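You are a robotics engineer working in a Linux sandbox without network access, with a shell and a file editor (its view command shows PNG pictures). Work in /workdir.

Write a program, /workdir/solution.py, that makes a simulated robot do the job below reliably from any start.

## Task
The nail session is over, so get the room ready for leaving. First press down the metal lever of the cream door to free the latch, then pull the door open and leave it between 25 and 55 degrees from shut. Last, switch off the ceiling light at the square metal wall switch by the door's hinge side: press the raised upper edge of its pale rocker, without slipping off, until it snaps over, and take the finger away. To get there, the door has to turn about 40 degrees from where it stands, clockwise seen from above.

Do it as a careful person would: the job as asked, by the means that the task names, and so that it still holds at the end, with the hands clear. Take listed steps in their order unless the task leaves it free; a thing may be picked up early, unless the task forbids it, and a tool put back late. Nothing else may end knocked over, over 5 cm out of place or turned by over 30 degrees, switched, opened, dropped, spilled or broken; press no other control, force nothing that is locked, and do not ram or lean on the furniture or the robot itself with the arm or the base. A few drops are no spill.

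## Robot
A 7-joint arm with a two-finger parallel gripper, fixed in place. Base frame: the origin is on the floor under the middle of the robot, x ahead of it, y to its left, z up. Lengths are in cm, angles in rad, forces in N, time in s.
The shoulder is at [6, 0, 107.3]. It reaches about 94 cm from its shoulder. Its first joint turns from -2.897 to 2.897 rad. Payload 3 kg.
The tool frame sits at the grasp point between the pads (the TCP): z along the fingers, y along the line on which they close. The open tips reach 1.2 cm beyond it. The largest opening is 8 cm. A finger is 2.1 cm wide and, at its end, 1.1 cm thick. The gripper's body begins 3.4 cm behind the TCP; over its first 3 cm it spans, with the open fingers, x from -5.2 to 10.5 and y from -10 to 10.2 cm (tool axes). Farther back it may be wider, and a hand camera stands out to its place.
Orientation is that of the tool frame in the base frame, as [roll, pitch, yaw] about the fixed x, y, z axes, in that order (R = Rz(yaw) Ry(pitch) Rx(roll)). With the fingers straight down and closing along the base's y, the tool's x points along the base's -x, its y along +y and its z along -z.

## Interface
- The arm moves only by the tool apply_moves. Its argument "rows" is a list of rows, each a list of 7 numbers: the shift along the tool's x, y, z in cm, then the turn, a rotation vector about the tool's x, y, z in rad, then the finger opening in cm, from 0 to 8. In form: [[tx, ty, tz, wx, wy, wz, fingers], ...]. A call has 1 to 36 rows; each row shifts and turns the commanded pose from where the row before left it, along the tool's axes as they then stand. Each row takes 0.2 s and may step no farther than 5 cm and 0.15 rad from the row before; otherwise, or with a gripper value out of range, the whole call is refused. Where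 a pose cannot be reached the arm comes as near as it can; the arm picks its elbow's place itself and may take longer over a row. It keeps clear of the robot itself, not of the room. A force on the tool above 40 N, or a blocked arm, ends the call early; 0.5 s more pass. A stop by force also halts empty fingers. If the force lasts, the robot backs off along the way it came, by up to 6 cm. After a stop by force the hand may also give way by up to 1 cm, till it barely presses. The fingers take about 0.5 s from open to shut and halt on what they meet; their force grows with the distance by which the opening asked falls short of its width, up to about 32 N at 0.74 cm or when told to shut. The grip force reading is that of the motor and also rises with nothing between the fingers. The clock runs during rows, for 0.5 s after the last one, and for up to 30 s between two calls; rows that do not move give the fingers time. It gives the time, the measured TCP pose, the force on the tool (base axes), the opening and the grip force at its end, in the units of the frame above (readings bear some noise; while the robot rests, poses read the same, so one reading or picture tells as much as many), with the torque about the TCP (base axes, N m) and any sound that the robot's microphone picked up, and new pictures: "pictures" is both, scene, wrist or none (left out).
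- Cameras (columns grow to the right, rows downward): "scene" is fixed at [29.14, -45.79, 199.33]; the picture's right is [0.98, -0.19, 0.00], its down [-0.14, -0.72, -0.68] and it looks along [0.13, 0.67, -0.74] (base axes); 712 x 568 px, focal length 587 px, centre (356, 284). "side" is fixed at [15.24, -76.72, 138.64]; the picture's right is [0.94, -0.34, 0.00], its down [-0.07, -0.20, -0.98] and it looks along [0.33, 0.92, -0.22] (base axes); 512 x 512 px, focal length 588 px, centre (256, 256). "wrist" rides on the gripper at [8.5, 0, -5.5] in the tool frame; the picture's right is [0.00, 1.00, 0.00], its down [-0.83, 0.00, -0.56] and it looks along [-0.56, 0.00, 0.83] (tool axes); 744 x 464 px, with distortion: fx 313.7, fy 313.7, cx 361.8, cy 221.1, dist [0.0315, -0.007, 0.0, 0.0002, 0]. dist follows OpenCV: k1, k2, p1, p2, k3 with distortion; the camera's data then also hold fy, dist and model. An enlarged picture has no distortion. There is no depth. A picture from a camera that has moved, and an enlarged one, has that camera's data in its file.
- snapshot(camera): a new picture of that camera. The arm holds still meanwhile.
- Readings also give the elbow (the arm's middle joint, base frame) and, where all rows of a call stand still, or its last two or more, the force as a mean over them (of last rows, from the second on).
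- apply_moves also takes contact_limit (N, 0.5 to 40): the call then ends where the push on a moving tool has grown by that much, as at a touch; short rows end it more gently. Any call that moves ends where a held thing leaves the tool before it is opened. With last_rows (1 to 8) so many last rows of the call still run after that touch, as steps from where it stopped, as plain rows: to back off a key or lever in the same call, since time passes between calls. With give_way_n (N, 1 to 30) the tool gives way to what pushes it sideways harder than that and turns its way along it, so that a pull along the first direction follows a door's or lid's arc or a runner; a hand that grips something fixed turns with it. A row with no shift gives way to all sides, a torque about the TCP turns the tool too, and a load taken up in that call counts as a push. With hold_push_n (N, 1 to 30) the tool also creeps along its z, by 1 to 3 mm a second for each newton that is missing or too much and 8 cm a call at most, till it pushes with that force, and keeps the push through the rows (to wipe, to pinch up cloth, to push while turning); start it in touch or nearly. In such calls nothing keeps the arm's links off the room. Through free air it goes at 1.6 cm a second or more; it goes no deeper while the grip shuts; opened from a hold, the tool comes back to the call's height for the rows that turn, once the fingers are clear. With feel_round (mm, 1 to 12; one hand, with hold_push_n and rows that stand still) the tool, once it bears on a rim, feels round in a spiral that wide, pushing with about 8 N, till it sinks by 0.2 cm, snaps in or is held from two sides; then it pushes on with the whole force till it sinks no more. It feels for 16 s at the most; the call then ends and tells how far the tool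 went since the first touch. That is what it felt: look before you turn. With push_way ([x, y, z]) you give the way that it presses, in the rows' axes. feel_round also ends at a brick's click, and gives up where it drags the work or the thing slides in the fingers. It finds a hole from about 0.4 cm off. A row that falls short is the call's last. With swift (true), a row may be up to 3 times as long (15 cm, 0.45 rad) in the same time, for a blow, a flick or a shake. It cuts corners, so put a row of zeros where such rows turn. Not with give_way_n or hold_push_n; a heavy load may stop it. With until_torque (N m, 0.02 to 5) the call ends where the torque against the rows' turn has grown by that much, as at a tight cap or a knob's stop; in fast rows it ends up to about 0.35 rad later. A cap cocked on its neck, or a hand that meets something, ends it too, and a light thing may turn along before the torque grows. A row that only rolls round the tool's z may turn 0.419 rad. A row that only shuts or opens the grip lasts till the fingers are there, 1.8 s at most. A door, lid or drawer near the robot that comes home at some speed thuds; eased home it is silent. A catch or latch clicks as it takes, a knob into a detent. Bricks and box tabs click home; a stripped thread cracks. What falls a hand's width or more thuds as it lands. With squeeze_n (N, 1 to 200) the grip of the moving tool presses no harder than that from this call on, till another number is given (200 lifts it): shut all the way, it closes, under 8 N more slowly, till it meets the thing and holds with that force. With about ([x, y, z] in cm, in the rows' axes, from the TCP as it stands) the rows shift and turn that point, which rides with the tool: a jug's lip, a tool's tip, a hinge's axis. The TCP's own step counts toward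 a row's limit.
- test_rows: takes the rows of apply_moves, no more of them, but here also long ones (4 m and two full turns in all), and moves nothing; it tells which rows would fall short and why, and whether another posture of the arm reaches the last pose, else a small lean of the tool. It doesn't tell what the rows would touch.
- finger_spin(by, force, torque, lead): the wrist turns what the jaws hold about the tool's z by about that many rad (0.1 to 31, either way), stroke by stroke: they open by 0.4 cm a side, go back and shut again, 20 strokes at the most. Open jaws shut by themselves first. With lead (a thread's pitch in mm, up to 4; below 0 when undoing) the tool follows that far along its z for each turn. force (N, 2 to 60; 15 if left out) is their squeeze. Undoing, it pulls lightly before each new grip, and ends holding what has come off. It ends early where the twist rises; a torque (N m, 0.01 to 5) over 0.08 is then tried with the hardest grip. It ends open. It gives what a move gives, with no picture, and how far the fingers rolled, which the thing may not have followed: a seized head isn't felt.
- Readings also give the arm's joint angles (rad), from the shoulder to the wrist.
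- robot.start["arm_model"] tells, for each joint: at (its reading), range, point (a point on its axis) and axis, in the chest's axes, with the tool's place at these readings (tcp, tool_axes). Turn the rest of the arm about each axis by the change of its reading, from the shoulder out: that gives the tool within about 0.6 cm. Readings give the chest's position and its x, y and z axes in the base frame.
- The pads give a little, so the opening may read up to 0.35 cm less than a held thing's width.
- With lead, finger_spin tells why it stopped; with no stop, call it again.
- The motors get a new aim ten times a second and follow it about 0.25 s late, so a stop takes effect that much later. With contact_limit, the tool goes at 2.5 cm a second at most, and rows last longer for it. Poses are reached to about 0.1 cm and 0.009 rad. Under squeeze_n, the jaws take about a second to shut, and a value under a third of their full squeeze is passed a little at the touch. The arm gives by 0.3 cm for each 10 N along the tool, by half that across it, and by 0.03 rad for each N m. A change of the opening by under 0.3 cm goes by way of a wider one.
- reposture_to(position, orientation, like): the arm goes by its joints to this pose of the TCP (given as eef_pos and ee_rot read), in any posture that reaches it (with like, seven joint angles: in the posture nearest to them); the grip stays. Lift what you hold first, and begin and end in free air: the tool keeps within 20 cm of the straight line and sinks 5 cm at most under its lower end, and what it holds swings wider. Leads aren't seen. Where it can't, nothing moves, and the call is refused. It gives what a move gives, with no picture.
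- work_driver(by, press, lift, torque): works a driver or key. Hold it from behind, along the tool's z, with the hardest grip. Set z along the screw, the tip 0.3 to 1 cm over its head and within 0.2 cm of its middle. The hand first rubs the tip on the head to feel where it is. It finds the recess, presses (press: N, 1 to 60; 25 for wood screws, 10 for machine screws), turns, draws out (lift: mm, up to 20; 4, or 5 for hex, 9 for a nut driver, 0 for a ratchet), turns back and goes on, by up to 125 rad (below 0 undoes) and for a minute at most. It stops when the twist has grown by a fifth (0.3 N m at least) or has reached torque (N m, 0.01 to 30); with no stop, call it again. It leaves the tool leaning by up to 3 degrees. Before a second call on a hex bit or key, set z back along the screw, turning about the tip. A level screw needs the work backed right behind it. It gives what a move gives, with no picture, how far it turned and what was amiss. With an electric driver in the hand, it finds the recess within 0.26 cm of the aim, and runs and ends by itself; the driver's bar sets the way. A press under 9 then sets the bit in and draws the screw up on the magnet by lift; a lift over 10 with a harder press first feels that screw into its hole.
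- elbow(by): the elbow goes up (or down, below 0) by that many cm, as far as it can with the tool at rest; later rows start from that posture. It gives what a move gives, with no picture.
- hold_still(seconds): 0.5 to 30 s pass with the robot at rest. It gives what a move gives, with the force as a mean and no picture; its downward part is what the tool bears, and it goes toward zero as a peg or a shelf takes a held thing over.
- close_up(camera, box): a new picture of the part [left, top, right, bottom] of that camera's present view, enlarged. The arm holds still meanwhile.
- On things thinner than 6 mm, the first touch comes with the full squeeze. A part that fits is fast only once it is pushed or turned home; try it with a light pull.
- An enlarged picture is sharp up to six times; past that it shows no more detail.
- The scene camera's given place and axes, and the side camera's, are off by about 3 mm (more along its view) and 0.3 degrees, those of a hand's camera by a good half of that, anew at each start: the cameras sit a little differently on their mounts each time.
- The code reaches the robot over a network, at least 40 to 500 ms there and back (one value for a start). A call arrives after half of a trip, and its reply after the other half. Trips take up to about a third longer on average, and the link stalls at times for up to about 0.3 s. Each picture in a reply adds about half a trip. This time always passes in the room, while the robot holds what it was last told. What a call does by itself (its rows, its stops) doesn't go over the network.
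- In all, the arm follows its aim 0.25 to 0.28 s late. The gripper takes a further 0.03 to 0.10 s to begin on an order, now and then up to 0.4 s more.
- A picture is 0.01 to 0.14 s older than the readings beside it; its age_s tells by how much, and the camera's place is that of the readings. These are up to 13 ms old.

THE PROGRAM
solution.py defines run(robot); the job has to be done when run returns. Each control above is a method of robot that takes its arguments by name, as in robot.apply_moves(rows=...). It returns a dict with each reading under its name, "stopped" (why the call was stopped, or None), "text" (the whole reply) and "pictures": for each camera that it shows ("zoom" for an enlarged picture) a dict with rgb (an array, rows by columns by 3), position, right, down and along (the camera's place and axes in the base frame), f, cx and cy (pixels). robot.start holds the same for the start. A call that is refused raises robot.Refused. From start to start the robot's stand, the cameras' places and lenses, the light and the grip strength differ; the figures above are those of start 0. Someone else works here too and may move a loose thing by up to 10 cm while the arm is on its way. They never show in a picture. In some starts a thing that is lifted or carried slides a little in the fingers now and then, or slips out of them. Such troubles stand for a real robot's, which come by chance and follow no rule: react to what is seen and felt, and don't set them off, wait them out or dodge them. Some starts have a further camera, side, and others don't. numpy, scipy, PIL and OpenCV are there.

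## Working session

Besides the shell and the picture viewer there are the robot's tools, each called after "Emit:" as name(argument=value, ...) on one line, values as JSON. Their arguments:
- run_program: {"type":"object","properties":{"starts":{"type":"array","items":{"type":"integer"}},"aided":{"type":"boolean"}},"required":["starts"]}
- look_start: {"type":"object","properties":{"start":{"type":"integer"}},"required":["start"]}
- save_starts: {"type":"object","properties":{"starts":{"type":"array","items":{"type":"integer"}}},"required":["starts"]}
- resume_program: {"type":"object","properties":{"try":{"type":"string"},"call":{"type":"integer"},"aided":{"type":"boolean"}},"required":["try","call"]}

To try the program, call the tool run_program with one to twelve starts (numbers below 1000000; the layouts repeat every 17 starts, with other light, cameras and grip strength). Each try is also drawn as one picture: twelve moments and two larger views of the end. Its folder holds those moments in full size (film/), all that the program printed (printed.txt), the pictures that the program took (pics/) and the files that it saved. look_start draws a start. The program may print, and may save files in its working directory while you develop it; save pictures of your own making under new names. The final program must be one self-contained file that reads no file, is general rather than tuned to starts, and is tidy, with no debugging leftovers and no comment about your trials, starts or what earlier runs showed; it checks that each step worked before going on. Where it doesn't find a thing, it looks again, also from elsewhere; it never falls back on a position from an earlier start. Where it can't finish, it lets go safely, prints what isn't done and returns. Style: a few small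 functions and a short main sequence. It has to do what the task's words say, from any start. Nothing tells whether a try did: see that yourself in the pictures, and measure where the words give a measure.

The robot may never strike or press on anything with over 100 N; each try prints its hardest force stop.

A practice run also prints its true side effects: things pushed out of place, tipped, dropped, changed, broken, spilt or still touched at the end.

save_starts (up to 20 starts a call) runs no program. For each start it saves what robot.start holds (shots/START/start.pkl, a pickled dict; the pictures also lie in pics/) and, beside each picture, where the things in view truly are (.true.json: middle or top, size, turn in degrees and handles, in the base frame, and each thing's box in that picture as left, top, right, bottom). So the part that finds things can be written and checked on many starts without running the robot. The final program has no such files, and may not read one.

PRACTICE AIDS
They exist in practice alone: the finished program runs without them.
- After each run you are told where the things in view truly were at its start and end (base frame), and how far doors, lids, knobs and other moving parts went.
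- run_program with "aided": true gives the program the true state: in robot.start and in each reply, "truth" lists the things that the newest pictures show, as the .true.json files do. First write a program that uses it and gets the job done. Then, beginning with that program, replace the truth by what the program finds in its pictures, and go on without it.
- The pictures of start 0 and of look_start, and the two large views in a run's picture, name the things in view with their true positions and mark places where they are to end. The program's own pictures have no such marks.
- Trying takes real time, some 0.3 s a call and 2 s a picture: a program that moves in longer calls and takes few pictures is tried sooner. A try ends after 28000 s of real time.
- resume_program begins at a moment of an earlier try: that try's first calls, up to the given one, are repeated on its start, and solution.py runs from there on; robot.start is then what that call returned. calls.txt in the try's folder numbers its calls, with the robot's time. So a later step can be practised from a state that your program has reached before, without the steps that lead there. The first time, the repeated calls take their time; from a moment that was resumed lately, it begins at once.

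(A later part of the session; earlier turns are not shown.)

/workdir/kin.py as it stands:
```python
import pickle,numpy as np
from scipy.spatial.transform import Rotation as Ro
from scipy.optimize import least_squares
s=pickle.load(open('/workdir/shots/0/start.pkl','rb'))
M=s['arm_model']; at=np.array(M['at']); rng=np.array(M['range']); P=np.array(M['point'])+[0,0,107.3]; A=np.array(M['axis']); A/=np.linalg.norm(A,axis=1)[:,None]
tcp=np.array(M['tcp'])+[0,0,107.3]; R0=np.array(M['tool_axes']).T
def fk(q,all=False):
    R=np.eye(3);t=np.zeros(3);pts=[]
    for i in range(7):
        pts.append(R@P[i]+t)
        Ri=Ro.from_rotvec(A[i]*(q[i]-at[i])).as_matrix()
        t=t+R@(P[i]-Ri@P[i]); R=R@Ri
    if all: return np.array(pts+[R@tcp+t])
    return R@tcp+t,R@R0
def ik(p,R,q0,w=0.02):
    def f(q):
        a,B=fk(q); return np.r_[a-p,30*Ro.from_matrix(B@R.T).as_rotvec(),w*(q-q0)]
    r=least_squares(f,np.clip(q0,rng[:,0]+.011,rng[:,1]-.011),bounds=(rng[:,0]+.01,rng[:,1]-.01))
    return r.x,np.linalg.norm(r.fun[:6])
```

```bash
cd /workdir; cat > plan2.py <<'E'
from kin import *
np.set_printoptions(precision=2,suppress=True,linewidth=200)
up=np.array([0,0,1.])
def pose(H,door,lev,sx,pitch,yaw=0,r=8,back=0):
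    a=np.radians(-45-door); u=np.array([np.cos(a),np.sin(a),0]); n=np.cross(u,up)
    piv=H+72*u+5.4*n
    z=-n; x=sx*u; R=np.c_[x,np.cross(z,x),z]
    R=Ro.from_rotvec(up*np.radians(yaw)).as_matrix()@R
    R=Ro.from_rotvec(-u*np.radians(pitch)).as_matrix()@R
    L=Ro.from_rotvec(n*np.radians(lev)).as_matrix()
    return piv+L@(-r*u)-back*R[:,2],L@R
mid=rng.mean(1);half=(rng[:,1]-rng[:,0])/2
def ikc(p,R,q0):
    def f(q):
        a,B=fk(q); return np.r_[a-p,30*Ro.from_matrix(B@R.T).as_rotvec(),.1*(q-q0),.1*((q-mid)/half)**5]
    r=least_squares(f,np.clip(q0,rng[:,0]+.011,rng[:,1]-.011),bounds=(rng[:,0]+.01,rng[:,1]-.01),max_nfev=30)
    return r.x,np.linalg.norm(r.fun[:6])
if __name__=='__main__':
  for pitch in [0,15,30]:
    for yaw in [0,12,24]:
      for H in [np.array([49.9,62.9,102]),np.array([42.9,62.9,102])]:
        q=np.array([-0.2,0.8,0.2,1.3,2,0.9,-1]); out=[]
        for d,l,b in [(0,0,0),(0,38,0),(8,38,0),(8,0,0),(20,0,0),(30,0,0),(38,0,0),(38,0,4)]:
            p,R=pose(H,d,l,-1,pitch,yaw,back=b); q,e=ikc(p,R,q); m=np.minimum(q-rng[:,0],rng[:,1]-q)
            out.append(f'{e:.1f}/j{m.argmin()+1}:{m.min():.2f}')
        print(pitch,yaw,H[0],' '.join(out),q)
E
time python3 plan2.py
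```

```text
0 0 49.9 0.0/j2:0.84 0.0/j2:0.72 0.0/j5:0.65 0.0/j5:0.67 0.0/j5:0.36 0.0/j5:0.15 0.0/j5:0.01 0.0/j4:0.04 [ 0.39 -0.46 -0.62  2.99  2.79  0.98 -1.64]
0 0 42.9 0.0/j5:0.77 0.0/j5:0.76 0.0/j5:0.58 0.0/j5:0.58 0.0/j5:0.34 0.0/j5:0.16 0.0/j4:0.01 0.4/j4:0.01 [ 0.6  -1.6  -1.84  3.03  2.85  0.36 -3.12]
0 12 49.9 0.0/j2:0.77 0.0/j2:0.69 0.0/j5:0.93 0.0/j5:0.91 0.0/j5:0.65 0.0/j5:0.47 0.0/j4:0.17 0.0/j4:0.06 [-0.32 -0.34  0.02  2.98  2.45  1.17 -1.25]
0 12 42.9 0.0/j2:1.00 0.0/j2:0.94 0.0/j5:0.86 0.0/j5:0.85 0.0/j4:0.63 0.0/j4:0.25 0.0/j4:0.01 0.0/j4:0.01 [ 0.6  -1.22 -1.33  3.03  2.3   0.35 -2.  ]
0 24 49.9 0.0/j2:0.61 0.0/j2:0.58 0.0/j2:0.97 0.0/j2:0.99 0.0/j5:0.89 0.0/j4:0.53 0.0/j4:0.22 0.0/j4:0.14 [-0.35 -0.25 -0.09  2.89  2.1   1.29 -1.16]
0 24 42.9 0.0/j2:0.91 0.0/j2:0.90 0.0/j5:1.14 0.0/j5:1.07 0.0/j4:0.71 0.0/j4:0.32 0.0/j4:0.02 0.0/j4:0.01 [ 0.58 -1.14 -1.27  3.03  1.7   0.4  -1.37]
15 0 49.9 0.0/j2:0.89 0.0/j2:0.79 0.0/j5:0.51 0.0/j5:0.86 0.0/j5:0.49 0.0/j5:0.24 0.0/j5:0.04 0.0/j5:0.09 [-0.22 -0.5   0.17  2.89  2.77  0.61 -1.23]
15 0 42.9 0.0/j5:1.01 0.0/j5:0.65 0.0/j5:0.42 0.0/j5:0.75 0.0/j5:0.46 0.0/j5:0.25 0.0/j4:0.05 0.5/j4:0.01 [ 0.27 -0.84 -0.51  3.03  2.85  0.37 -1.72]
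15 12 49.9 0.0/j2:0.81 0.0/j2:0.77 0.0/j5:0.93 0.0/j5:1.12 0.0/j5:0.81 0.0/j4:0.53 0.0/j4:0.25 0.0/j4:0.15 [-0.16 -0.47 -0.02  2.89  2.34  0.73 -1.01]
15 12 42.9 0.0/j2:1.06 0.0/j2:1.02 0.0/j5:0.80 0.0/j5:1.03 0.0/j4:0.67 0.0/j4:0.31 0.0/j4:0.04 0.0/j4:0.01 [ 0.34 -0.88 -0.64  3.03  2.31  0.35 -1.31]
15 24 49.9 0.0/j2:0.64 0.0/j2:0.70 0.0/j2:1.03 0.0/j2:1.04 0.0/j4:0.97 0.0/j4:0.57 0.0/j4:0.27 0.0/j4:0.19 [-0.15 -0.39 -0.18  2.85  1.97  0.91 -0.86]
15 24 42.9 0.0/j2:0.97 0.0/j2:0.98 0.0/j5:1.17 0.0/j5:1.23 0.0/j4:0.73 0.0/j4:0.35 0.0/j4:0.06 0.0/j4:0.01 [ 0.41 -0.93 -0.84  3.03  1.71  0.39 -0.9 ]
30 0 49.9 0.0/j2:0.89 0.0/j2:0.78 0.0/j5:0.47 0.0/j2:1.14 0.0/j5:0.84 0.0/j5:0.46 0.0/j5:0.13 0.0/j5:0.25 [-0.01 -0.45  0.03  2.72  2.61  0.2  -1.09]
30 0 42.9 0.0/j6:1.12 0.0/j5:0.64 0.0/j5:0.30 0.0/j5:1.08 0.0/j4:0.74 0.0/j5:0.42 0.0/j4:0.19 0.0/j4:0.11 [ 0.02 -0.73  0.05  2.92  2.52  0.13 -0.95]
30 12 49.9 0.0/j2:0.80 0.0/j2:0.79 0.0/j6:0.95 0.0/j2:1.13 0.0/j4:0.96 0.0/j4:0.60 0.0/j4:0.35 0.0/j4:0.26 [ 0.14 -0.48 -0.2   2.78  2.05  0.33 -0.67]
30 12 42.9 0.0/j2:1.08 0.0/j6:0.95 0.0/j5:0.85 0.0/j4:1.18 0.0/j4:0.73 0.0/j4:0.39 0.0/j4:0.13 0.0/j4:0.04 [ 0.21 -0.8  -0.25  3.    1.91  0.21 -0.56]
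30 24 49.9 0.0/j4:0.55 0.0/j2:0.75 0.0/j2:1.06 0.0/j2:1.05 0.0/j4:1.01 0.0/j4:0.62 0.0/j4:0.33 0.0/j4:0.25 [-0.08 -0.44 -0.15  2.79  1.7   0.67 -0.44]
30 24 42.9 0.0/j2:0.98 0.0/j2:1.02 0.0/j6:1.09 0.0/j2:1.26 0.0/j4:0.77 0.0/j4:0.40 0.0/j4:0.11 0.0/j4:0.03 [-0.14 -0.73 -0.17  3.01  1.54  0.67 -0.33]
real	0m16.580s
user	0m16.395s
sys	0m0.156s
```

View /workdir/shots/29/pics/000_scene.png

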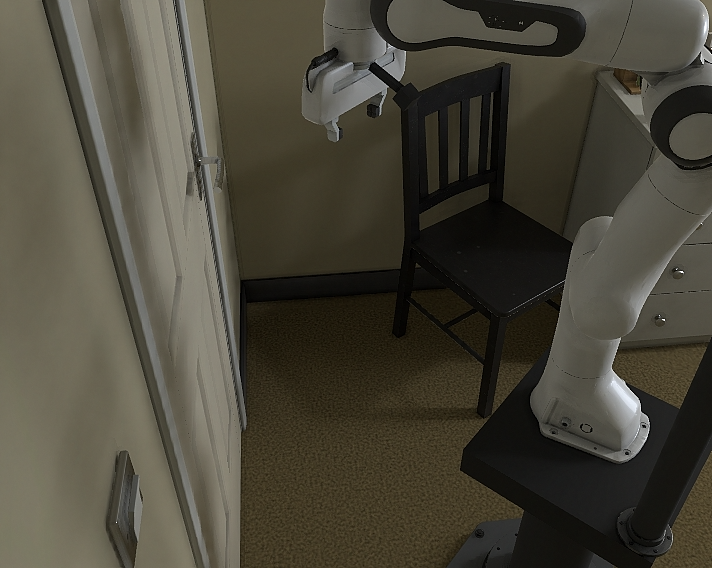

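```bash
cd /workdir; cat > base.py <<'E'
import pickle
import numpy as np
from scipy.spatial.transform import Rotation as Ro
np.set_printoptions(precision=2,suppress=True,linewidth=200)
UP=np.array([0,0,1.])
def rot(axis,deg): return Ro.from_rotvec(np.asarray(axis,float)*np.radians(deg)).as_matrix()
class Arm:
    def __init__(s,robot):
        s.r=robot; s.last=robot.start; s.open=8.; s.log=[]
    @property
    def p(s): return np.array(s.last['eef_pos'])
    @property
    def R(s): return Ro.from_euler('xyz',s.last['ee_rot']).as_matrix()
    def rows(s,poses,step=4.,turn=.12,start=None):
        p,R=start or (s.p,s.R); rows=[]
        for P,Q in poses:
            w=Ro.from_matrix(R.T@Q).as_rotvec(); d=P-p
            k=int(max(1,np.ceil(np.linalg.norm(d)/step),np.ceil(np.linalg.norm(w)/turn)))
            for i in range(k):
                rows.append([*map(float,R.T@d/k),*map(float,w/k),s.open]); R=R@Ro.from_rotvec(w/k).as_matrix()
            p=P
        return rows
    def say(s,tag):
        l=s.last
        print(tag,'t',l['clock'],l['eef_pos'],'F',l['wrist_force'],'T',l['torque'],'o',l['opening'],l['grip_force'],'q',np.array(l['joint angles']),l['stopped'] or '')
        known=('clock','eef_pos','ee_rot','wrist_force','torque','opening','grip_force','joint angles','elbow','chest')
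        ex=[x for x in l['text'].split('\n') if not x.startswith(known)]
        if ex: print('    ',ex)
        if l.get('truth'): print('     ',[(t['name'],t.get('now')) for t in truth(l).values()])
    def go(s,poses,tag='',step=4.,turn=.12,start=None,**kw):
        rows=s.rows(poses,step,turn,start)
        for i in range(0,len(rows),36):
            s.last=s.r.apply_moves(rows=rows[i:i+36],**kw)
            if s.last['stopped']: break
        s.say(tag); s.keep(tag)
    def grip(s,o,tag='grip',**kw):
        s.open=o; s.last=s.r.apply_moves(rows=[[0,0,0,0,0,0,o]]*3,**kw); s.say(tag)
    def keep(s,tag):
        if s.last.get('pictures'):
            s.log.append((tag,s.last)); pickle.dump(s.log,open('log.pkl','wb'))
def truth(l):
    t=l['truth']
    if isinstance(t,dict):
        t=t.get('things') or [x for v in t.values() for x in (v['things'] if isinstance(v,dict) else v)]
    return {x['name']:x for x in t}
def frame(z,x):
    z=z/np.linalg.norm(z); x=x-z*(x@z); x=x/np.linalg.norm(x); return np.c_[x,np.cross(z,x),z]
E
cat > exp1.py <<'E'
def run(robot):
    a=Arm(robot); T=truth(robot.start); print(T); a.keep('start')
    n=np.array(T['door lever']['axis']); n/=np.linalg.norm(n); u=np.cross(UP,n)
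    piv=np.array(T['door lever']['pivot']); H=np.array(T['door']['pivot']); H[2]=piv[2]
    hd=np.array(T['door lever']['handles'][0]); sw=np.array(T['light switch rocker']['pivot'])
    print(u,n)
    # overview
    for s_,d in [(0,50),(30,50)]:
        R=rot(u,-50)@frame(-n,-UP)
        a.go([(H+u*s_+n*d+UP*28,R)],'over',pictures='wrist')
    Rg=rot(u,-25)@rot(UP,8)@frame(-n,-u)
    g=hd-u*1.0
    a.go([(g+n*22+UP*15-u*5,Rg)],'look1',pictures='both')
    a.go([(g+n*14+UP*8-u*0,Rg)],'look2',pictures='wrist')
    a.go([(g+n*10-UP*2-u*0,Rg)],'look3',pictures='wrist')
    a.open=5
    a.go([(g-Rg[:,2]*7,Rg)],'pre',pictures='wrist')
    a.go([(g,Rg)],'at',step=1,contact_limit=6,pictures='both')
    a.grip(0)
    def at(lev,door):
        L=rot(n,lev); D=rot(UP,-door)
        return H+D@(piv+L@(g-piv)-H), D@L@Rg
    prev=at(0,0)
    for lev in [5,10,15,20,25,30,35]:
        a.go([at(lev,0)],f'lev{lev}',step=.5,turn=.05,pictures='scene' if lev in(20,35) else 'none',start=prev); prev=at(lev,0)
    for door in [1,2,4,7]:
        a.go([at(35,door)],f'door{door}',step=.4,turn=.05,pictures='scene' if door in(7,) else 'none',start=prev); prev=at(35,door)
    a.go([at(l,7) for l in range(30,-1,-5)],'up',step=1,turn=.1,pictures='scene',start=prev); prev=at(0,7)
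    d0=7
    for door in [15,25,32,37]:
        a.go([at(0,d) for d in np.arange(d0+1,door+.1)],f'door{door}',step=2,turn=.05,pictures='scene',start=prev); prev=at(0,door); d0=door
    a.grip(5)
    a.go([(a.p-a.R[:,2]*4,a.R)],'back',step=1,pictures='both')
    a.go([(a.p+UP*18+rot(UP,-37)@n*3,a.R)],'lift',step=3,pictures='both')
    Rs=rot(UP,10)@frame(-n,-u)
    a.go([(np.array([28,35,125.]),rot(u,-20)@Rs)],'mid',pictures='both')
    a.go([(sw+n*20+UP*3,Rs)],'sw1',pictures='both')
    a.go([(sw+n*12+UP*3-u*3,Rs)],'sw2',pictures='wrist')
    Rs=frame(-n,-u); a.open=0
    a.go([(sw+n*5+UP*1.4,Rs)],'sw3',pictures='both')
    a.go([(sw+n*0+UP*1.4,Rs)],'touch',step=.2,contact_limit=1.5,pictures='both')
    for i in range(5):
        a.go([(a.p-n*.15,a.R)],'push',step=.2,contact_limit=8,pictures='wrist')
        if abs(np.array(a.last['wrist_force'])@n)>10: break
    a.go([(a.p+n*10,a.R)],'off',pictures='both')
E
cat base.py exp1.py > solution.py
```

```text
(no output)
```

Emit:
run_program(starts=[0], aided=true)

```text
start 0: the program ran to its end; ended at 94 s after 40 calls; force stops 0; side effects: none; picture: runs/003_start0/film.png
truly, at the start (base frame, cm): door lever middle [96.2, 20.0, 102.1], turned to -0.0 degrees (shut 0.0, open 40.0); door middle [75.8, 40.4, 99.9], turned to 0.0 degrees (shut 0.0, open 100.0); light switch rocker middle [27.1, 83.7, 119.3], turned to 7.0 degrees (shut -7.0, open 7.0)
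truly, at the end (base frame, cm): door lever middle [67.5, 1.7, 102.1], turned to -0.0 degrees (shut 0.0, open 40.0); door middle [59.5, 29.5, 99.9], turned to 29.0 degrees (shut 0.0, open 100.0); light switch rocker middle [27.1, 83.7, 119.3], turned to -7.0 degrees (shut -7.0, open 7.0)
truly, parts that move: door lever turns from 0 (shut) to 40 (open) degrees: -0 at the start, -0 to 31.5 on the way, -0 at the end; door turns from 0 (shut) to 100 (open) degrees: 0 at the start, 0 to 29 on the way, 29 at the end; light switch rocker turns from -7 (shut) to 7 (open) degrees: 7 at the start, -7 to 7 on the way, -7 at the end
 -3.2, -1.6] T [-0.02, 0.03, -0.07] o 0.01 24.5 q [-0.99 -1.52  1.5   1.31  1.09  0.11  2.02] 
     ["joints allow a turn about the tool's z of: [0.175, -6.283]", 'hardest press of base, trunk or arm so far: 43 N', 'stops so far: 2']
      [('door lever', -0.0), ('door', 29.0), ('light switch rocker', -7.0)]
push t 88.1 [26.48, 82.51, 120.73] F [-2.4, -5.5, -0.6] T [-0.06, 0.02, -0.02] o 0.01 23.9 q [-0.99 -1.52  1.5   1.3   1.09  0.11  2.02] 
     ["joints allow a turn about the tool's z of: [0.175, -6.283]", 'hardest press of base, trunk or arm so far: 43 N', 'stops so far: 2']
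      [('door lever', -0.0), ('door', 29.0), ('light switch rocker', -7.0)]
push t 89.3 [26.48, 82.52, 120.73] F [-3.5, -10.5, -2.7] T [-0.08, 0.04, -0.12] o 0.01 24.0 q [-0.99 -1.52  1.49  1.3   1.09  0.12  2.02] 
     ["joints allow a turn about the tool's z of: [0.175, -6.283]", 'hardest press of base, trunk or arm so far: 43 N', 'stops so far: 2']
      [('door lever', -0.0), ('door', 29.0), ('light switch rocker', -7.0)]
push t 90.9 [26.37, 82.61, 120.81] F [-0.8, -1.8, 0.4] T [-0.03, 0.01, -0.01] o 0.01 24.1 q [-0.99 -1.52  1.49  1.3   1.09  0.12  2.02] stopped in row 1: the force on the tool changed by as much as was asked; the commanded pose now lies on the row's line, as far along as the tool got
     ["joints allow a turn about the tool's z of: [0.175, -6.283]", 'hardest press of base, trunk or arm so far: 43 N', 'stops so far: 2', "stopped in row 1: the force on the tool changed by as much as was asked; the commanded pose now lies on the row's line, as far along as the tool got"]
      [('door lever', -0.0), ('door', 29.0), ('light switch rocker', -7.0)]
push t 92.0 [26.39, 82.62, 120.81] F [-3.1, -3.4, 0.0] T [-0.04, 0.0, -0.05] o 0.01 24.1 q [-0.99 -1.52  1.49  1.3   1.09  0.12  2.02] 
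     ["joints allow a turn about the tool's z of: [0.175, -6.283]", 'hardest press of base, trunk or arm so far: 43 N', 'stops so far: 2']
      [('door lever', -0.0), ('door', 29.0), ('light switch rocker', -7.0)]
off t 93.6 [20.4, 76.37, 120.66] F [-0.5, 0.1, 1.0] T [-0.01, 0.01, -0.02] o 0.01 24.0 q [-0.69 -1.45  1.55  1.65  1.16  0.03  1.86] 
     ["out of reach, approached as far as the arm can: row 3 (row 3: the arm would meet the robot's body; short by 1.1 cm and 0.0 rad)", "joints allow a turn about the tool's z of: [0.349, -0.175]", 'hardest press of base, trunk or arm so far: 43 N', 'stops so far: 2']
      [('door lever', -0.0), ('door', 29.0), ('light switch rocker', -7.0)]
```

```bash
cd /workdir; ls runs/003_start0 runs/003_start0/pics | head -80 | tr '\n' ' '; grep -v "joints allow" runs/003_start0/printed.txt | sed "s/'door lever'/L/;s/'light switch rocker'/S/" | cut -c1-330 | awk '/^      \[/{printf "%s\n",$0;next}{printf "%s",$0}' | head -50; grep "joints allow" runs/003_start0/printed.txt | sed 's/"joints allow[^"]*"//' | uniq | cut -c1-400
```

```text
runs/003_start0: calls.txt film film.png log.pkl pics printed.txt solution.py  runs/003_start0/pics: 000_scene.json 000_scene.png 000_side.json 000_side.png 000_wrist.json 000_wrist.png 001_wrist.json 001_wrist.png 002_wrist.json 002_wrist.png 004_scene.json 004_scene.png 004_wrist.json 004_wrist.png 005_wrist.json 005_wrist.png 006_wrist.json 006_wrist.png 007_wrist.json 007_wrist.png 008_scene.json 008_scene.png 008_wrist.json 008_wrist.png 014_scene.json 014_scene.png 017_scene.json 017_scene.png 021_scene.json 021_scene.png 022_scene.json 022_scene.png 023_scene.json 023_scene.png 024_scene.json 024_scene.png 025_scene.json 025_scene.png 026_scene.json 026_scene.png 028_scene.json 028_scene.png 028_wrist.json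 028_wrist.png 029_scene.json 029_scene.png 029_wrist.json 029_wrist.png 030_scene.json 030_scene.png 030_wrist.json 030_wrist.png 031_scene.json 031_scene.png 031_wrist.json 031_wrist.png 032_wrist.json 032_wrist.png 033_scene.json 033_scene.png 033_wrist.json 033_wrist.png 034_scene.json 034_scene.png 034_wrist.json 034_wrist.png 035_scene.json 035_scene.png 035_wrist.json 035_wrist.png {L: {'name': 'door lever', 'centre': [96.2, 20.0, 102.1], 'handles': [[88.5, 16.7, 102.2]], 'moves': 'turns', 'axis': [-0.71, -0.71, 0.0], 'pivot': [97.6, 15.8, 102.0], 'now': -0.0, 'shut_open': [0.0, 40.0]}, 'door': {'name': 'door', 'centre': [75.8, 40.4, 99.9], 'handles': [[89.4, 15.6, 97.8]], 'moves': 'turns', 'axis': [0.0, 0[ 0.71 -0.71  0.  ] [-0.71 -0.71  0.  ]over t 4.8 [11.08, 31.22, 130.02] F [-0.1, 0.2, -0.8] T [-0.04, -0.02, 0.01] o 8.0 0.1 q [ 1.18 -1.11  0.27  2.54 -0.14  1.11  0.62]       [(L, -0.0), ('door', 0.0), (S, 7.0)]
over t 7.4 [32.27, 9.84, 129.91] F [-0.7, 0.1, 0.0] T [-0.03, -0.01, -0.04] o 8.0 0.1 q [ 1.09 -1.43 -0.39  2.59 -0.47  1.24  0.08]       [(L, -0.0), ('door', 0.0), (S, 7.0)]
look1 t 11.3 [68.76, 5.33, 117.37] F [-0.6, 1.1, 0.3] T [-0.03, -0.01, 0.03] o 8.0 0.1 q [ 1.63 -0.97 -1.43  2.19 -0.11  0.33  0.66]       [(L, -0.0), ('door', 0.0), (S, 7.0)]
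look2 t 13.0 [77.9, 7.46, 110.4] F [0.1, -0.3, 0.0] T [0.03, 0.0, 0.03] o 8.0 0.0 q [ 2.   -1.07 -1.7   1.9  -0.16  0.31  0.58]       [(L, -0.0), ('door', 0.0), (S, 7.0)]
look3 t 14.5 [80.67, 10.37, 100.14] F [0.5, -0.5, 0.7] T [0.01, 0.0, 0.01] o 8.0 0.1 q [ 2.17 -1.22 -1.85  1.82 -0.19  0.19  0.48]       [(L, -0.0), ('door', 0.0), (S, 7.0)]
pre t 15.9 [84.05, 12.25, 105.12] F [0.4, -0.1, -0.5] T [0.01, 0.0, -0.01] o 4.99 0.2 q [ 2.29 -1.15 -1.85  1.66 -0.16  0.28  0.55]       [(L, -0.0), ('door', 0.0), (S, 7.0)]
at t 19.7 [87.83, 17.56, 102.19] F [1.0, 0.3, 0.0] T [-0.03, 0.0, 0.0] o 4.99 0.0 q [ 2.5  -1.23 -1.93  1.44 -0.16  0.28  0.54]       [(L, -0.0), ('door', 0.0), (S, 7.0)]
grip t 21.6 [87.81, 17.54, 102.17] F [-0.8, -0.4, 0.8] T [-0.4, -0.26, 0.2] o 1.71 32.5 q [ 2.5  -1.23 -1.93  1.44 -0.17  0.28  0.53]       [(L, -0.0), ('door', 0.0), (S, 7.0)]
lev5 t 22.7 [87.77, 17.47, 101.95] F [0.1, -1.1, 5.5] T [-0.4, -0.12, 0.31] o 1.62 32.1 q [ 2.51 -1.22 -1.95  1.46 -0.2   0.24  0.5 ]       [(L, 1.6), ('door', 0.1), (S, 7.0)]
lev10 t 23.9 [87.86, 17.48, 101.25] F [0.4, -0.5, 8.1] T [-0.45, -0.22, 0.32] o 1.61 32.0 q [ 2.52 -1.21 -1.98  1.47 -0.24  0.18  0.46]       [(L, 6.5), ('door', 0.0), (S, 7.0)]
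lev15 t 25.1 [87.91, 17.42, 100.57] F [-1.8, 0.4, 7.4] T [-0.49, -0.02, 0.27] o 1.61 31.6 q [ 2.53 -1.2  -2.01  1.48 -0.28  0.13  0.43]       [(L, 11.3), ('door', 0.0), (S, 7.0)]
lev20 t 26.2 [88.04, 17.33, 99.87] F [-1.8, -0.6, 6.8] T [-0.48, -0.06, 0.18] o 1.61 32.4 q [ 2.55 -1.2  -2.05  1.49 -0.31  0.08  0.4 ]       [(L, 16.4), ('door', -0.0), (S, 7.0)]
lev25 t 27.7 [88.18, 17.19, 99.19] F [-4.4, 1.3, 7.3] T [-0.57, -0.05, 0.25] o 1.61 32.2 q [ 2.57 -1.19 -2.08  1.49 -0.35  0.03  0.37]       [(L, 21.3), ('door', -0.0), (S, 7.0)]
lev30 t 28.8 [88.4, 16.99, 98.55] F [-6.6, 0.8, 6.6] T [-0.4, -0.36, 0.2] o 1.61 32.1 q [ 2.59 -1.18 -2.12  1.49 -0.38 -0.03  0.34]       [(L, 26.4), ('door', -0.0), (S, 7.0)]
lev35 t 30.1 [88.63, 16.75, 97.93] F [-4.9, 1.3, 6.3] T [-0.44, -0.22, 0.05] o 1.61 32.5 q [ 2.62 -1.18 -2.16  1.48 -0.41 -0.08  0.31]       [(L, 31.3), ('door', -0.0), (S, 7.0)]
door1 t 31.6 [87.84, 16.09, 97.89] F [-4.2, 3.3, 7.8] T [-0.44, -0.18, 0.12] o 1.61 32.1 q [ 2.6  -1.15 -2.18  1.53 -0.4  -0.12  0.33]       [(L, 31.5), ('door', 0.9), (S, 7.0)]
door2 t 33.1 [86.93, 15.39, 97.95] F [-2.8, 2.4, 7.7] T [-0.41, -0.15, 0.04] o 1.61 31.8 q [ 2.58 -1.11 -2.2   1.59 -0.39 -0.16  0.35]       [(L, 31.2), ('door', 1.9), (S, 7.0)]
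door4 t 35.0 [85.08, 13.98, 97.95] F [-1.7, 3.4, 8.1] T [-0.4, -0.29, 0.19] o 1.61 31.8 q [ 2.54 -1.05 -2.22  1.69 -0.36 -0.24  0.37]       [(L, 31.1), ('door', 4.0), (S, 7.0)]
door7 t 37.6 [82.33, 12.05, 97.96] F [-1.0, 2.5, 8.3] T [-0.45, -0.17, 0.05] o 1.61 32.1 q [ 2.51 -0.95 -2.26  1.84 -0.31 -0.34  0.4 ]       [(L, 31.0), ('door', 6.9), (S, 7.0)]
up t 40.0 [81.55, 12.85, 102.14] F [0.3, -0.1, -0.9] T [-0.69, -0.64, 0.07] o 1.67 31.7 q [ 2.27 -1.1  -1.91  1.83 -0.17  0.03  0.6 ]       [(L, -0.0), ('door', 7.0), (S, 7.0)]
door15 t 42.6 [73.63, 8.41, 102.15] F [-1.5, 0.6, 0.0] T [-0.6, -0.34, 0.23] o 1.67 31.1 q [ 2.03 -0.96 -1.85  2.2  -0.12 -0.23  0.66]       [(L, -0.0), ('door', 15.1), (S, 7.0)]
door25 t 45.5 [63.17, 4.57, 102.15] F [-0.7, 0.7, 1.9] T [-0.58, 0.1, 0.47] o 1.71 31.7 q [ 1.76 -0.77 -1.75  2.59 -0.15 -0.5   0.84]       [(L, -0.0), ('door', 25.1), (S, 7.0)]
door32 t 47.2 [59.53, 3.68, 102.14] F [0.3, -1.5, 0.0] T [-0.68, -0.31, 0.01] o 1.69 32.5 q [ 1.64 -0.73 -1.67  2.72 -0.09 -0.58  0.84]       [(L, -0.0), ('door', 28.5), (S, 7.0)]
door37 t 48.4 [58.95, 3.58, 102.14] F [-0.2, -1.3, -0.3] T [-0.69, -0.36, 0.0] o 1.68 32.0 q [ 1.62 -0.72 -1.65  2.73 -0.09 -0.58  0.84]       [(L, -0.0), ('door', 29.0), (S, 7.0)]
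grip t 50.2 [58.98, 3.7, 102.13] F [-0.1, -0.2, 0.1] T [0.01, 0.02, 0.01] o 4.99 0.1 q [ 1.62 -0.74 -1.65  2.73 -0.08 -0.57  0.85]       [(L, -0.0), ('door', 29.0), (S, 7.0)]
back t 52.0 [55.71, 2.11, 103.82] F [0.7, 0.3, -0.1] T [0.01, 0.06, -0.03] o 4.99 0.0 q [ 1.38 -0.74 -1.49  2.83 -0.11 -0.52  0.87]       [(L, -0.0), ('door', 29.0), (S, 7.0)]
lift t 54.4 [52.68, 1.61, 121.77] F [-0.7, -0.8, -0.4] T [0.0, 0.02, -0.03] o 4.99 0.0 q [ 0.71 -0.83 -0.69  2.76  0.01  0.02  1.09]       [(L, -0.0), ('door', 29.0), (S, 7.0)]
mid t 57.8 [28.0, 35.12, 125.03] F [0.1, 0.3, 0.7] T [-0.02, 0.02, 0.07] o 4.99 0.0 q [ 0.95 -0.87  0.13  2.92  0.21 -0.13  1.53]       [(L, -0.0), ('door', 29.0), (S, 7.0)]
sw1 t 60.7 [17.61, 58.36, 123.05] F [-0.3, 0.7, 0.6] T [0.0, 0.01, 0.0] o 4.99 0.1 q [-0.06 -0.49  1.56  2.36  0.82 -0.56  1.45]       [(L, -0.0), ('door', 29.0), (S, 7.0)]
sw2 t 62.5 [17.22, 67.03, 122.79] F [0.2, -0.4, 0.1] T [0.0, 0.01, 0.03] o 4.99 0.1 q [-0.45 -0.69  1.85  2.05  0.87 -0.47  1.52] stopped in row 4: the arm was blocked; the commanded pose is now the measured one      [(L, -0.0), ('door', 29.0), (S, 7.0)]
sw3 t 64.1 [17.34, 67.32, 122.85] F [-0.4, -2.4, 1.9] T [-0.1, 0.07, 0.09] o 0.01 24.5 q [-0.5  -0.66  1.92  2.02  0.93 -0.51  1.44] stopped in row 2: the arm was blocked (arm near the robot's body); the commanded pose is now the measured one      [(L, -0.0), ('door', 29.0), (S, 7.0)]
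touch t 85.6 [26.45, 82.45, 120.71] F [-0.1, -1.0, 0.0] T [0.01, 0.02, 0.01] o 0.01 24.6 q [-0.99 -1.52  1.5   1.31  1.09  0.11  2.01] stopped in row 18: the force on the tool changed by as much as was asked; the commanded pose now lies on the row's line, as far along as the tool got      [(L, -0.0), ('door', 29.0), (S, -7.0)]
push t 86.9 [26.46, 82.48, 120.73] F [-0.1, -3.2, -1.6] T [-0.02, 0.03, -0.07] o 0.01 24.5 q [-0.99 -1.52  1.5   1.31  1.09  0.11  2.02]       [(L, -0.0), ('door', 29.0), (S, -7.0)]
push t 88.1 [26.48, 82.51, 120.73] F [-2.4, -5.5, -0.6] T [-0.06, 0.02, -0.02] o 0.01 23.9 q [-0.99 -1.52  1.5   1.3   1.09  0.11  2.02]       [(L, -0.0), ('door', 29.0), (S, -7.0)]
push t 89.3 [26.48, 82.52, 120.73] F [-3.5, -10.5, -2.7] T [-0.08, 0.04, -0.12] o 0.01 24.0 q [-0.99 -1.52  1.49  1.3   1.09  0.12  2.02]       [(L, -0.0), ('door', 29.0), (S, -7.0)]
push t 90.9 [26.37, 82.61, 120.81] F [-0.8, -1.8, 0.4] T [-0.03, 0.01, -0.01] o 0.01 24.1 q [-0.99 -1.52  1.49  1.3   1.09  0.12  2.02] stopped in row 1: the force on the tool changed by as much as was asked; the commanded pose now lies on the row's line, as far along as the tool got      [(L, -0.0), ('door', 29.0), (S, -7.0)]
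push t 92.0 [26.39, 82.62, 120.81] F [-3.1, -3.4, 0.0] T [-0.04, 0.0, -0.05] o 0.01 24.1 q [-0.99 -1.52  1.49  1.3   1.09  0.12  2.02]       [(L, -0.0), ('door', 29.0), (S, -7.0)]
off t 93.6 [20.4, 76.37, 120.66] F [-0.5, 0.1, 1.0] T [-0.01, 0.01, -0.02] o 0.01 24.0 q [-0.69 -1.45  1.55  1.65  1.16  0.03  1.86]       [(L, -0.0), ('door', 29.0), (S, -7.0)]
     []
     ['mean force: [-0.67, -0.36, 0.04]', ]
     []
     [, 'heard: thud']
     []
     ['out of reach, approached as far as the arm can: row 4 (row 4: joint 6 at its end (1 is at the shoulder); short by 0.6 cm and 0.017 rad)', ]
     ['out of reach, approached as far as the arm can: row 1 (row 1: joint 6 at its end (1 is at the shoulder); short by 0.6 cm and 0.017 rad)', ]
     ['mean force: [0.16, -0.52, 0.02]', ]
     []
     ["out of reach, approached as far as the arm can: row 7 (row 7: the arm would meet the robot's body; short by 0.9 cm and 0.0 rad)", ]
     [, 'the forearm leant on something, up to 52 N', 'hardest press of base, trunk or arm so far: 43 N', 'stops so far: 1', 'stopped in row 4: the arm was blocked; the commanded pose is now the measured one']
     [, 'hardest press of base, trunk or arm so far: 43 N', 'stops so far: 2', "stopped in row 2: the arm was blocked (arm near the robot's body); the commanded pose is now the measured one"]
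     [, 'heard: click', 'hardest press of base, trunk or arm so far: 43 N', 'stops so far: 2', "stopped in row 18: the force on the tool changed by as much as was asked; the commanded pose now lies on the row's line, as far along as the tool got"]
     [, 'hardest press of base, trunk or arm so far: 43 N', 'stops so far: 2']
     [, 'hardest press of base, trunk or arm so far: 43 N', 'stops so far: 2', "stopped in row 1: the force on the tool changed by as much as was asked; the commanded pose now lies on the row's line, as far along as the tool got"]
     [, 'hardest press of base, trunk or arm so far: 43 N', 'stops so far: 2']
     ["out of reach, approached as far as the arm can: row 3 (row 3: the arm would meet the robot's body; short by 1.1 cm and 0.0 rad)", , 'hardest press of base, trunk or arm so far: 43 N', 'stops so far: 2']
```

View /workdir/runs/003_start0/film.png

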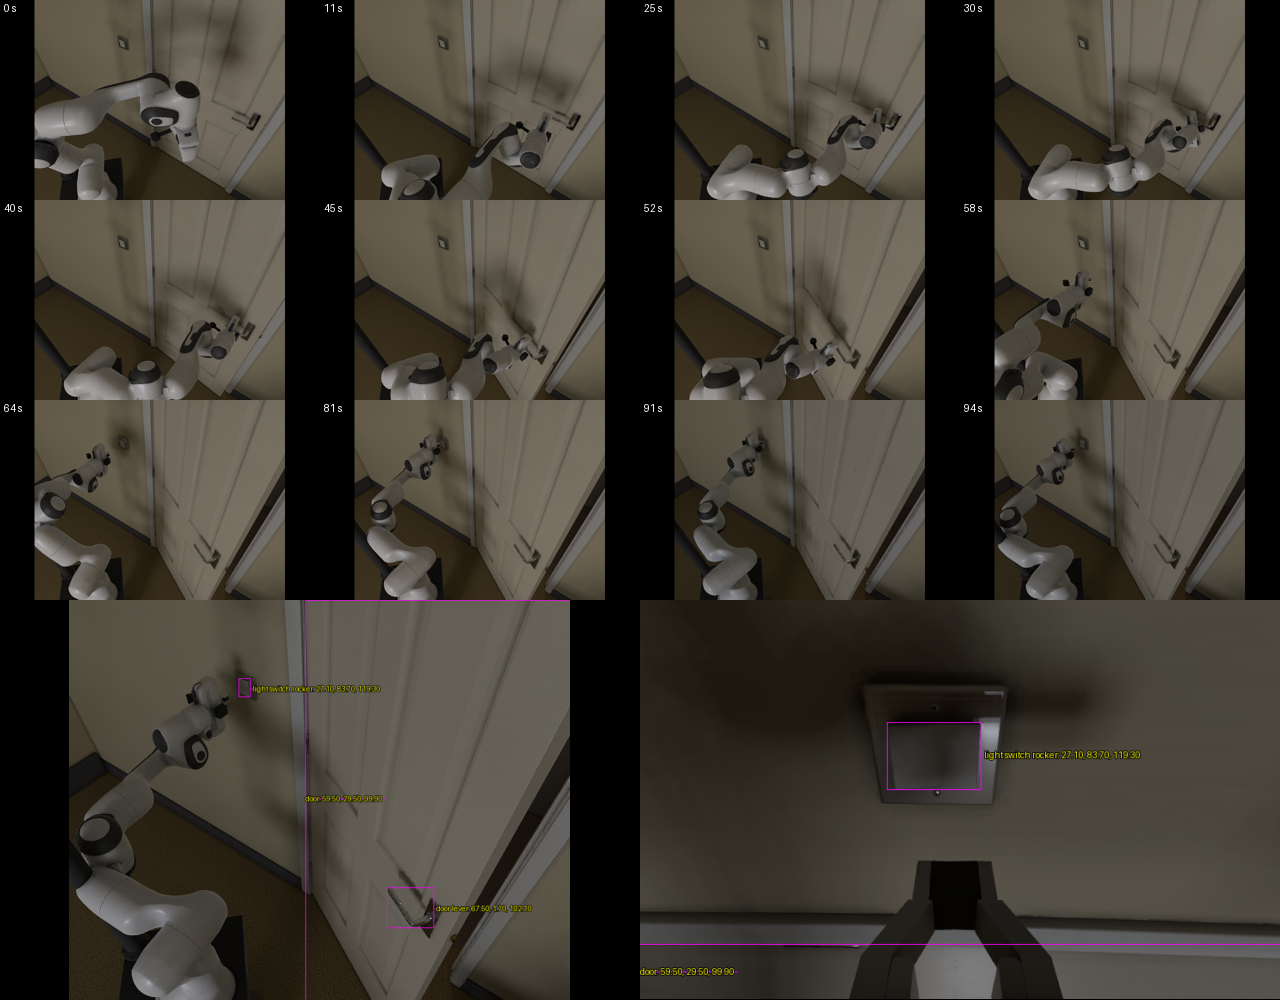

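```bash
cd /workdir; python3 - <<'E'
from PIL import Image
W=Image.new('RGB',(712*2,568*2))
for j,f in enumerate(['shots/16/pics/000_scene.png','shots/13/pics/000_scene.png','runs/003_start0/pics/032_wrist.png','runs/003_start0/pics/033_scene.png']):
    if j==2: f='shots/15/pics/000_scene.png'
    W.paste(Image.open(f).point(lambda v:min(255,int(255*(v/255)**.6))),((j%2)*712,(j//2)*568))
W.save('pics/post.png')
W=Image.new('RGB',(744*2,464*4))
for j,k in enumerate([1,2,4,5,6,8,31,32]):
    W.paste(Image.open(f'runs/003_start0/pics/{k:03d}_wrist.png'),((j%2)*744,(j//2)*464))
W.save('pics/wr.png')
E
```

```text
(no output)
```

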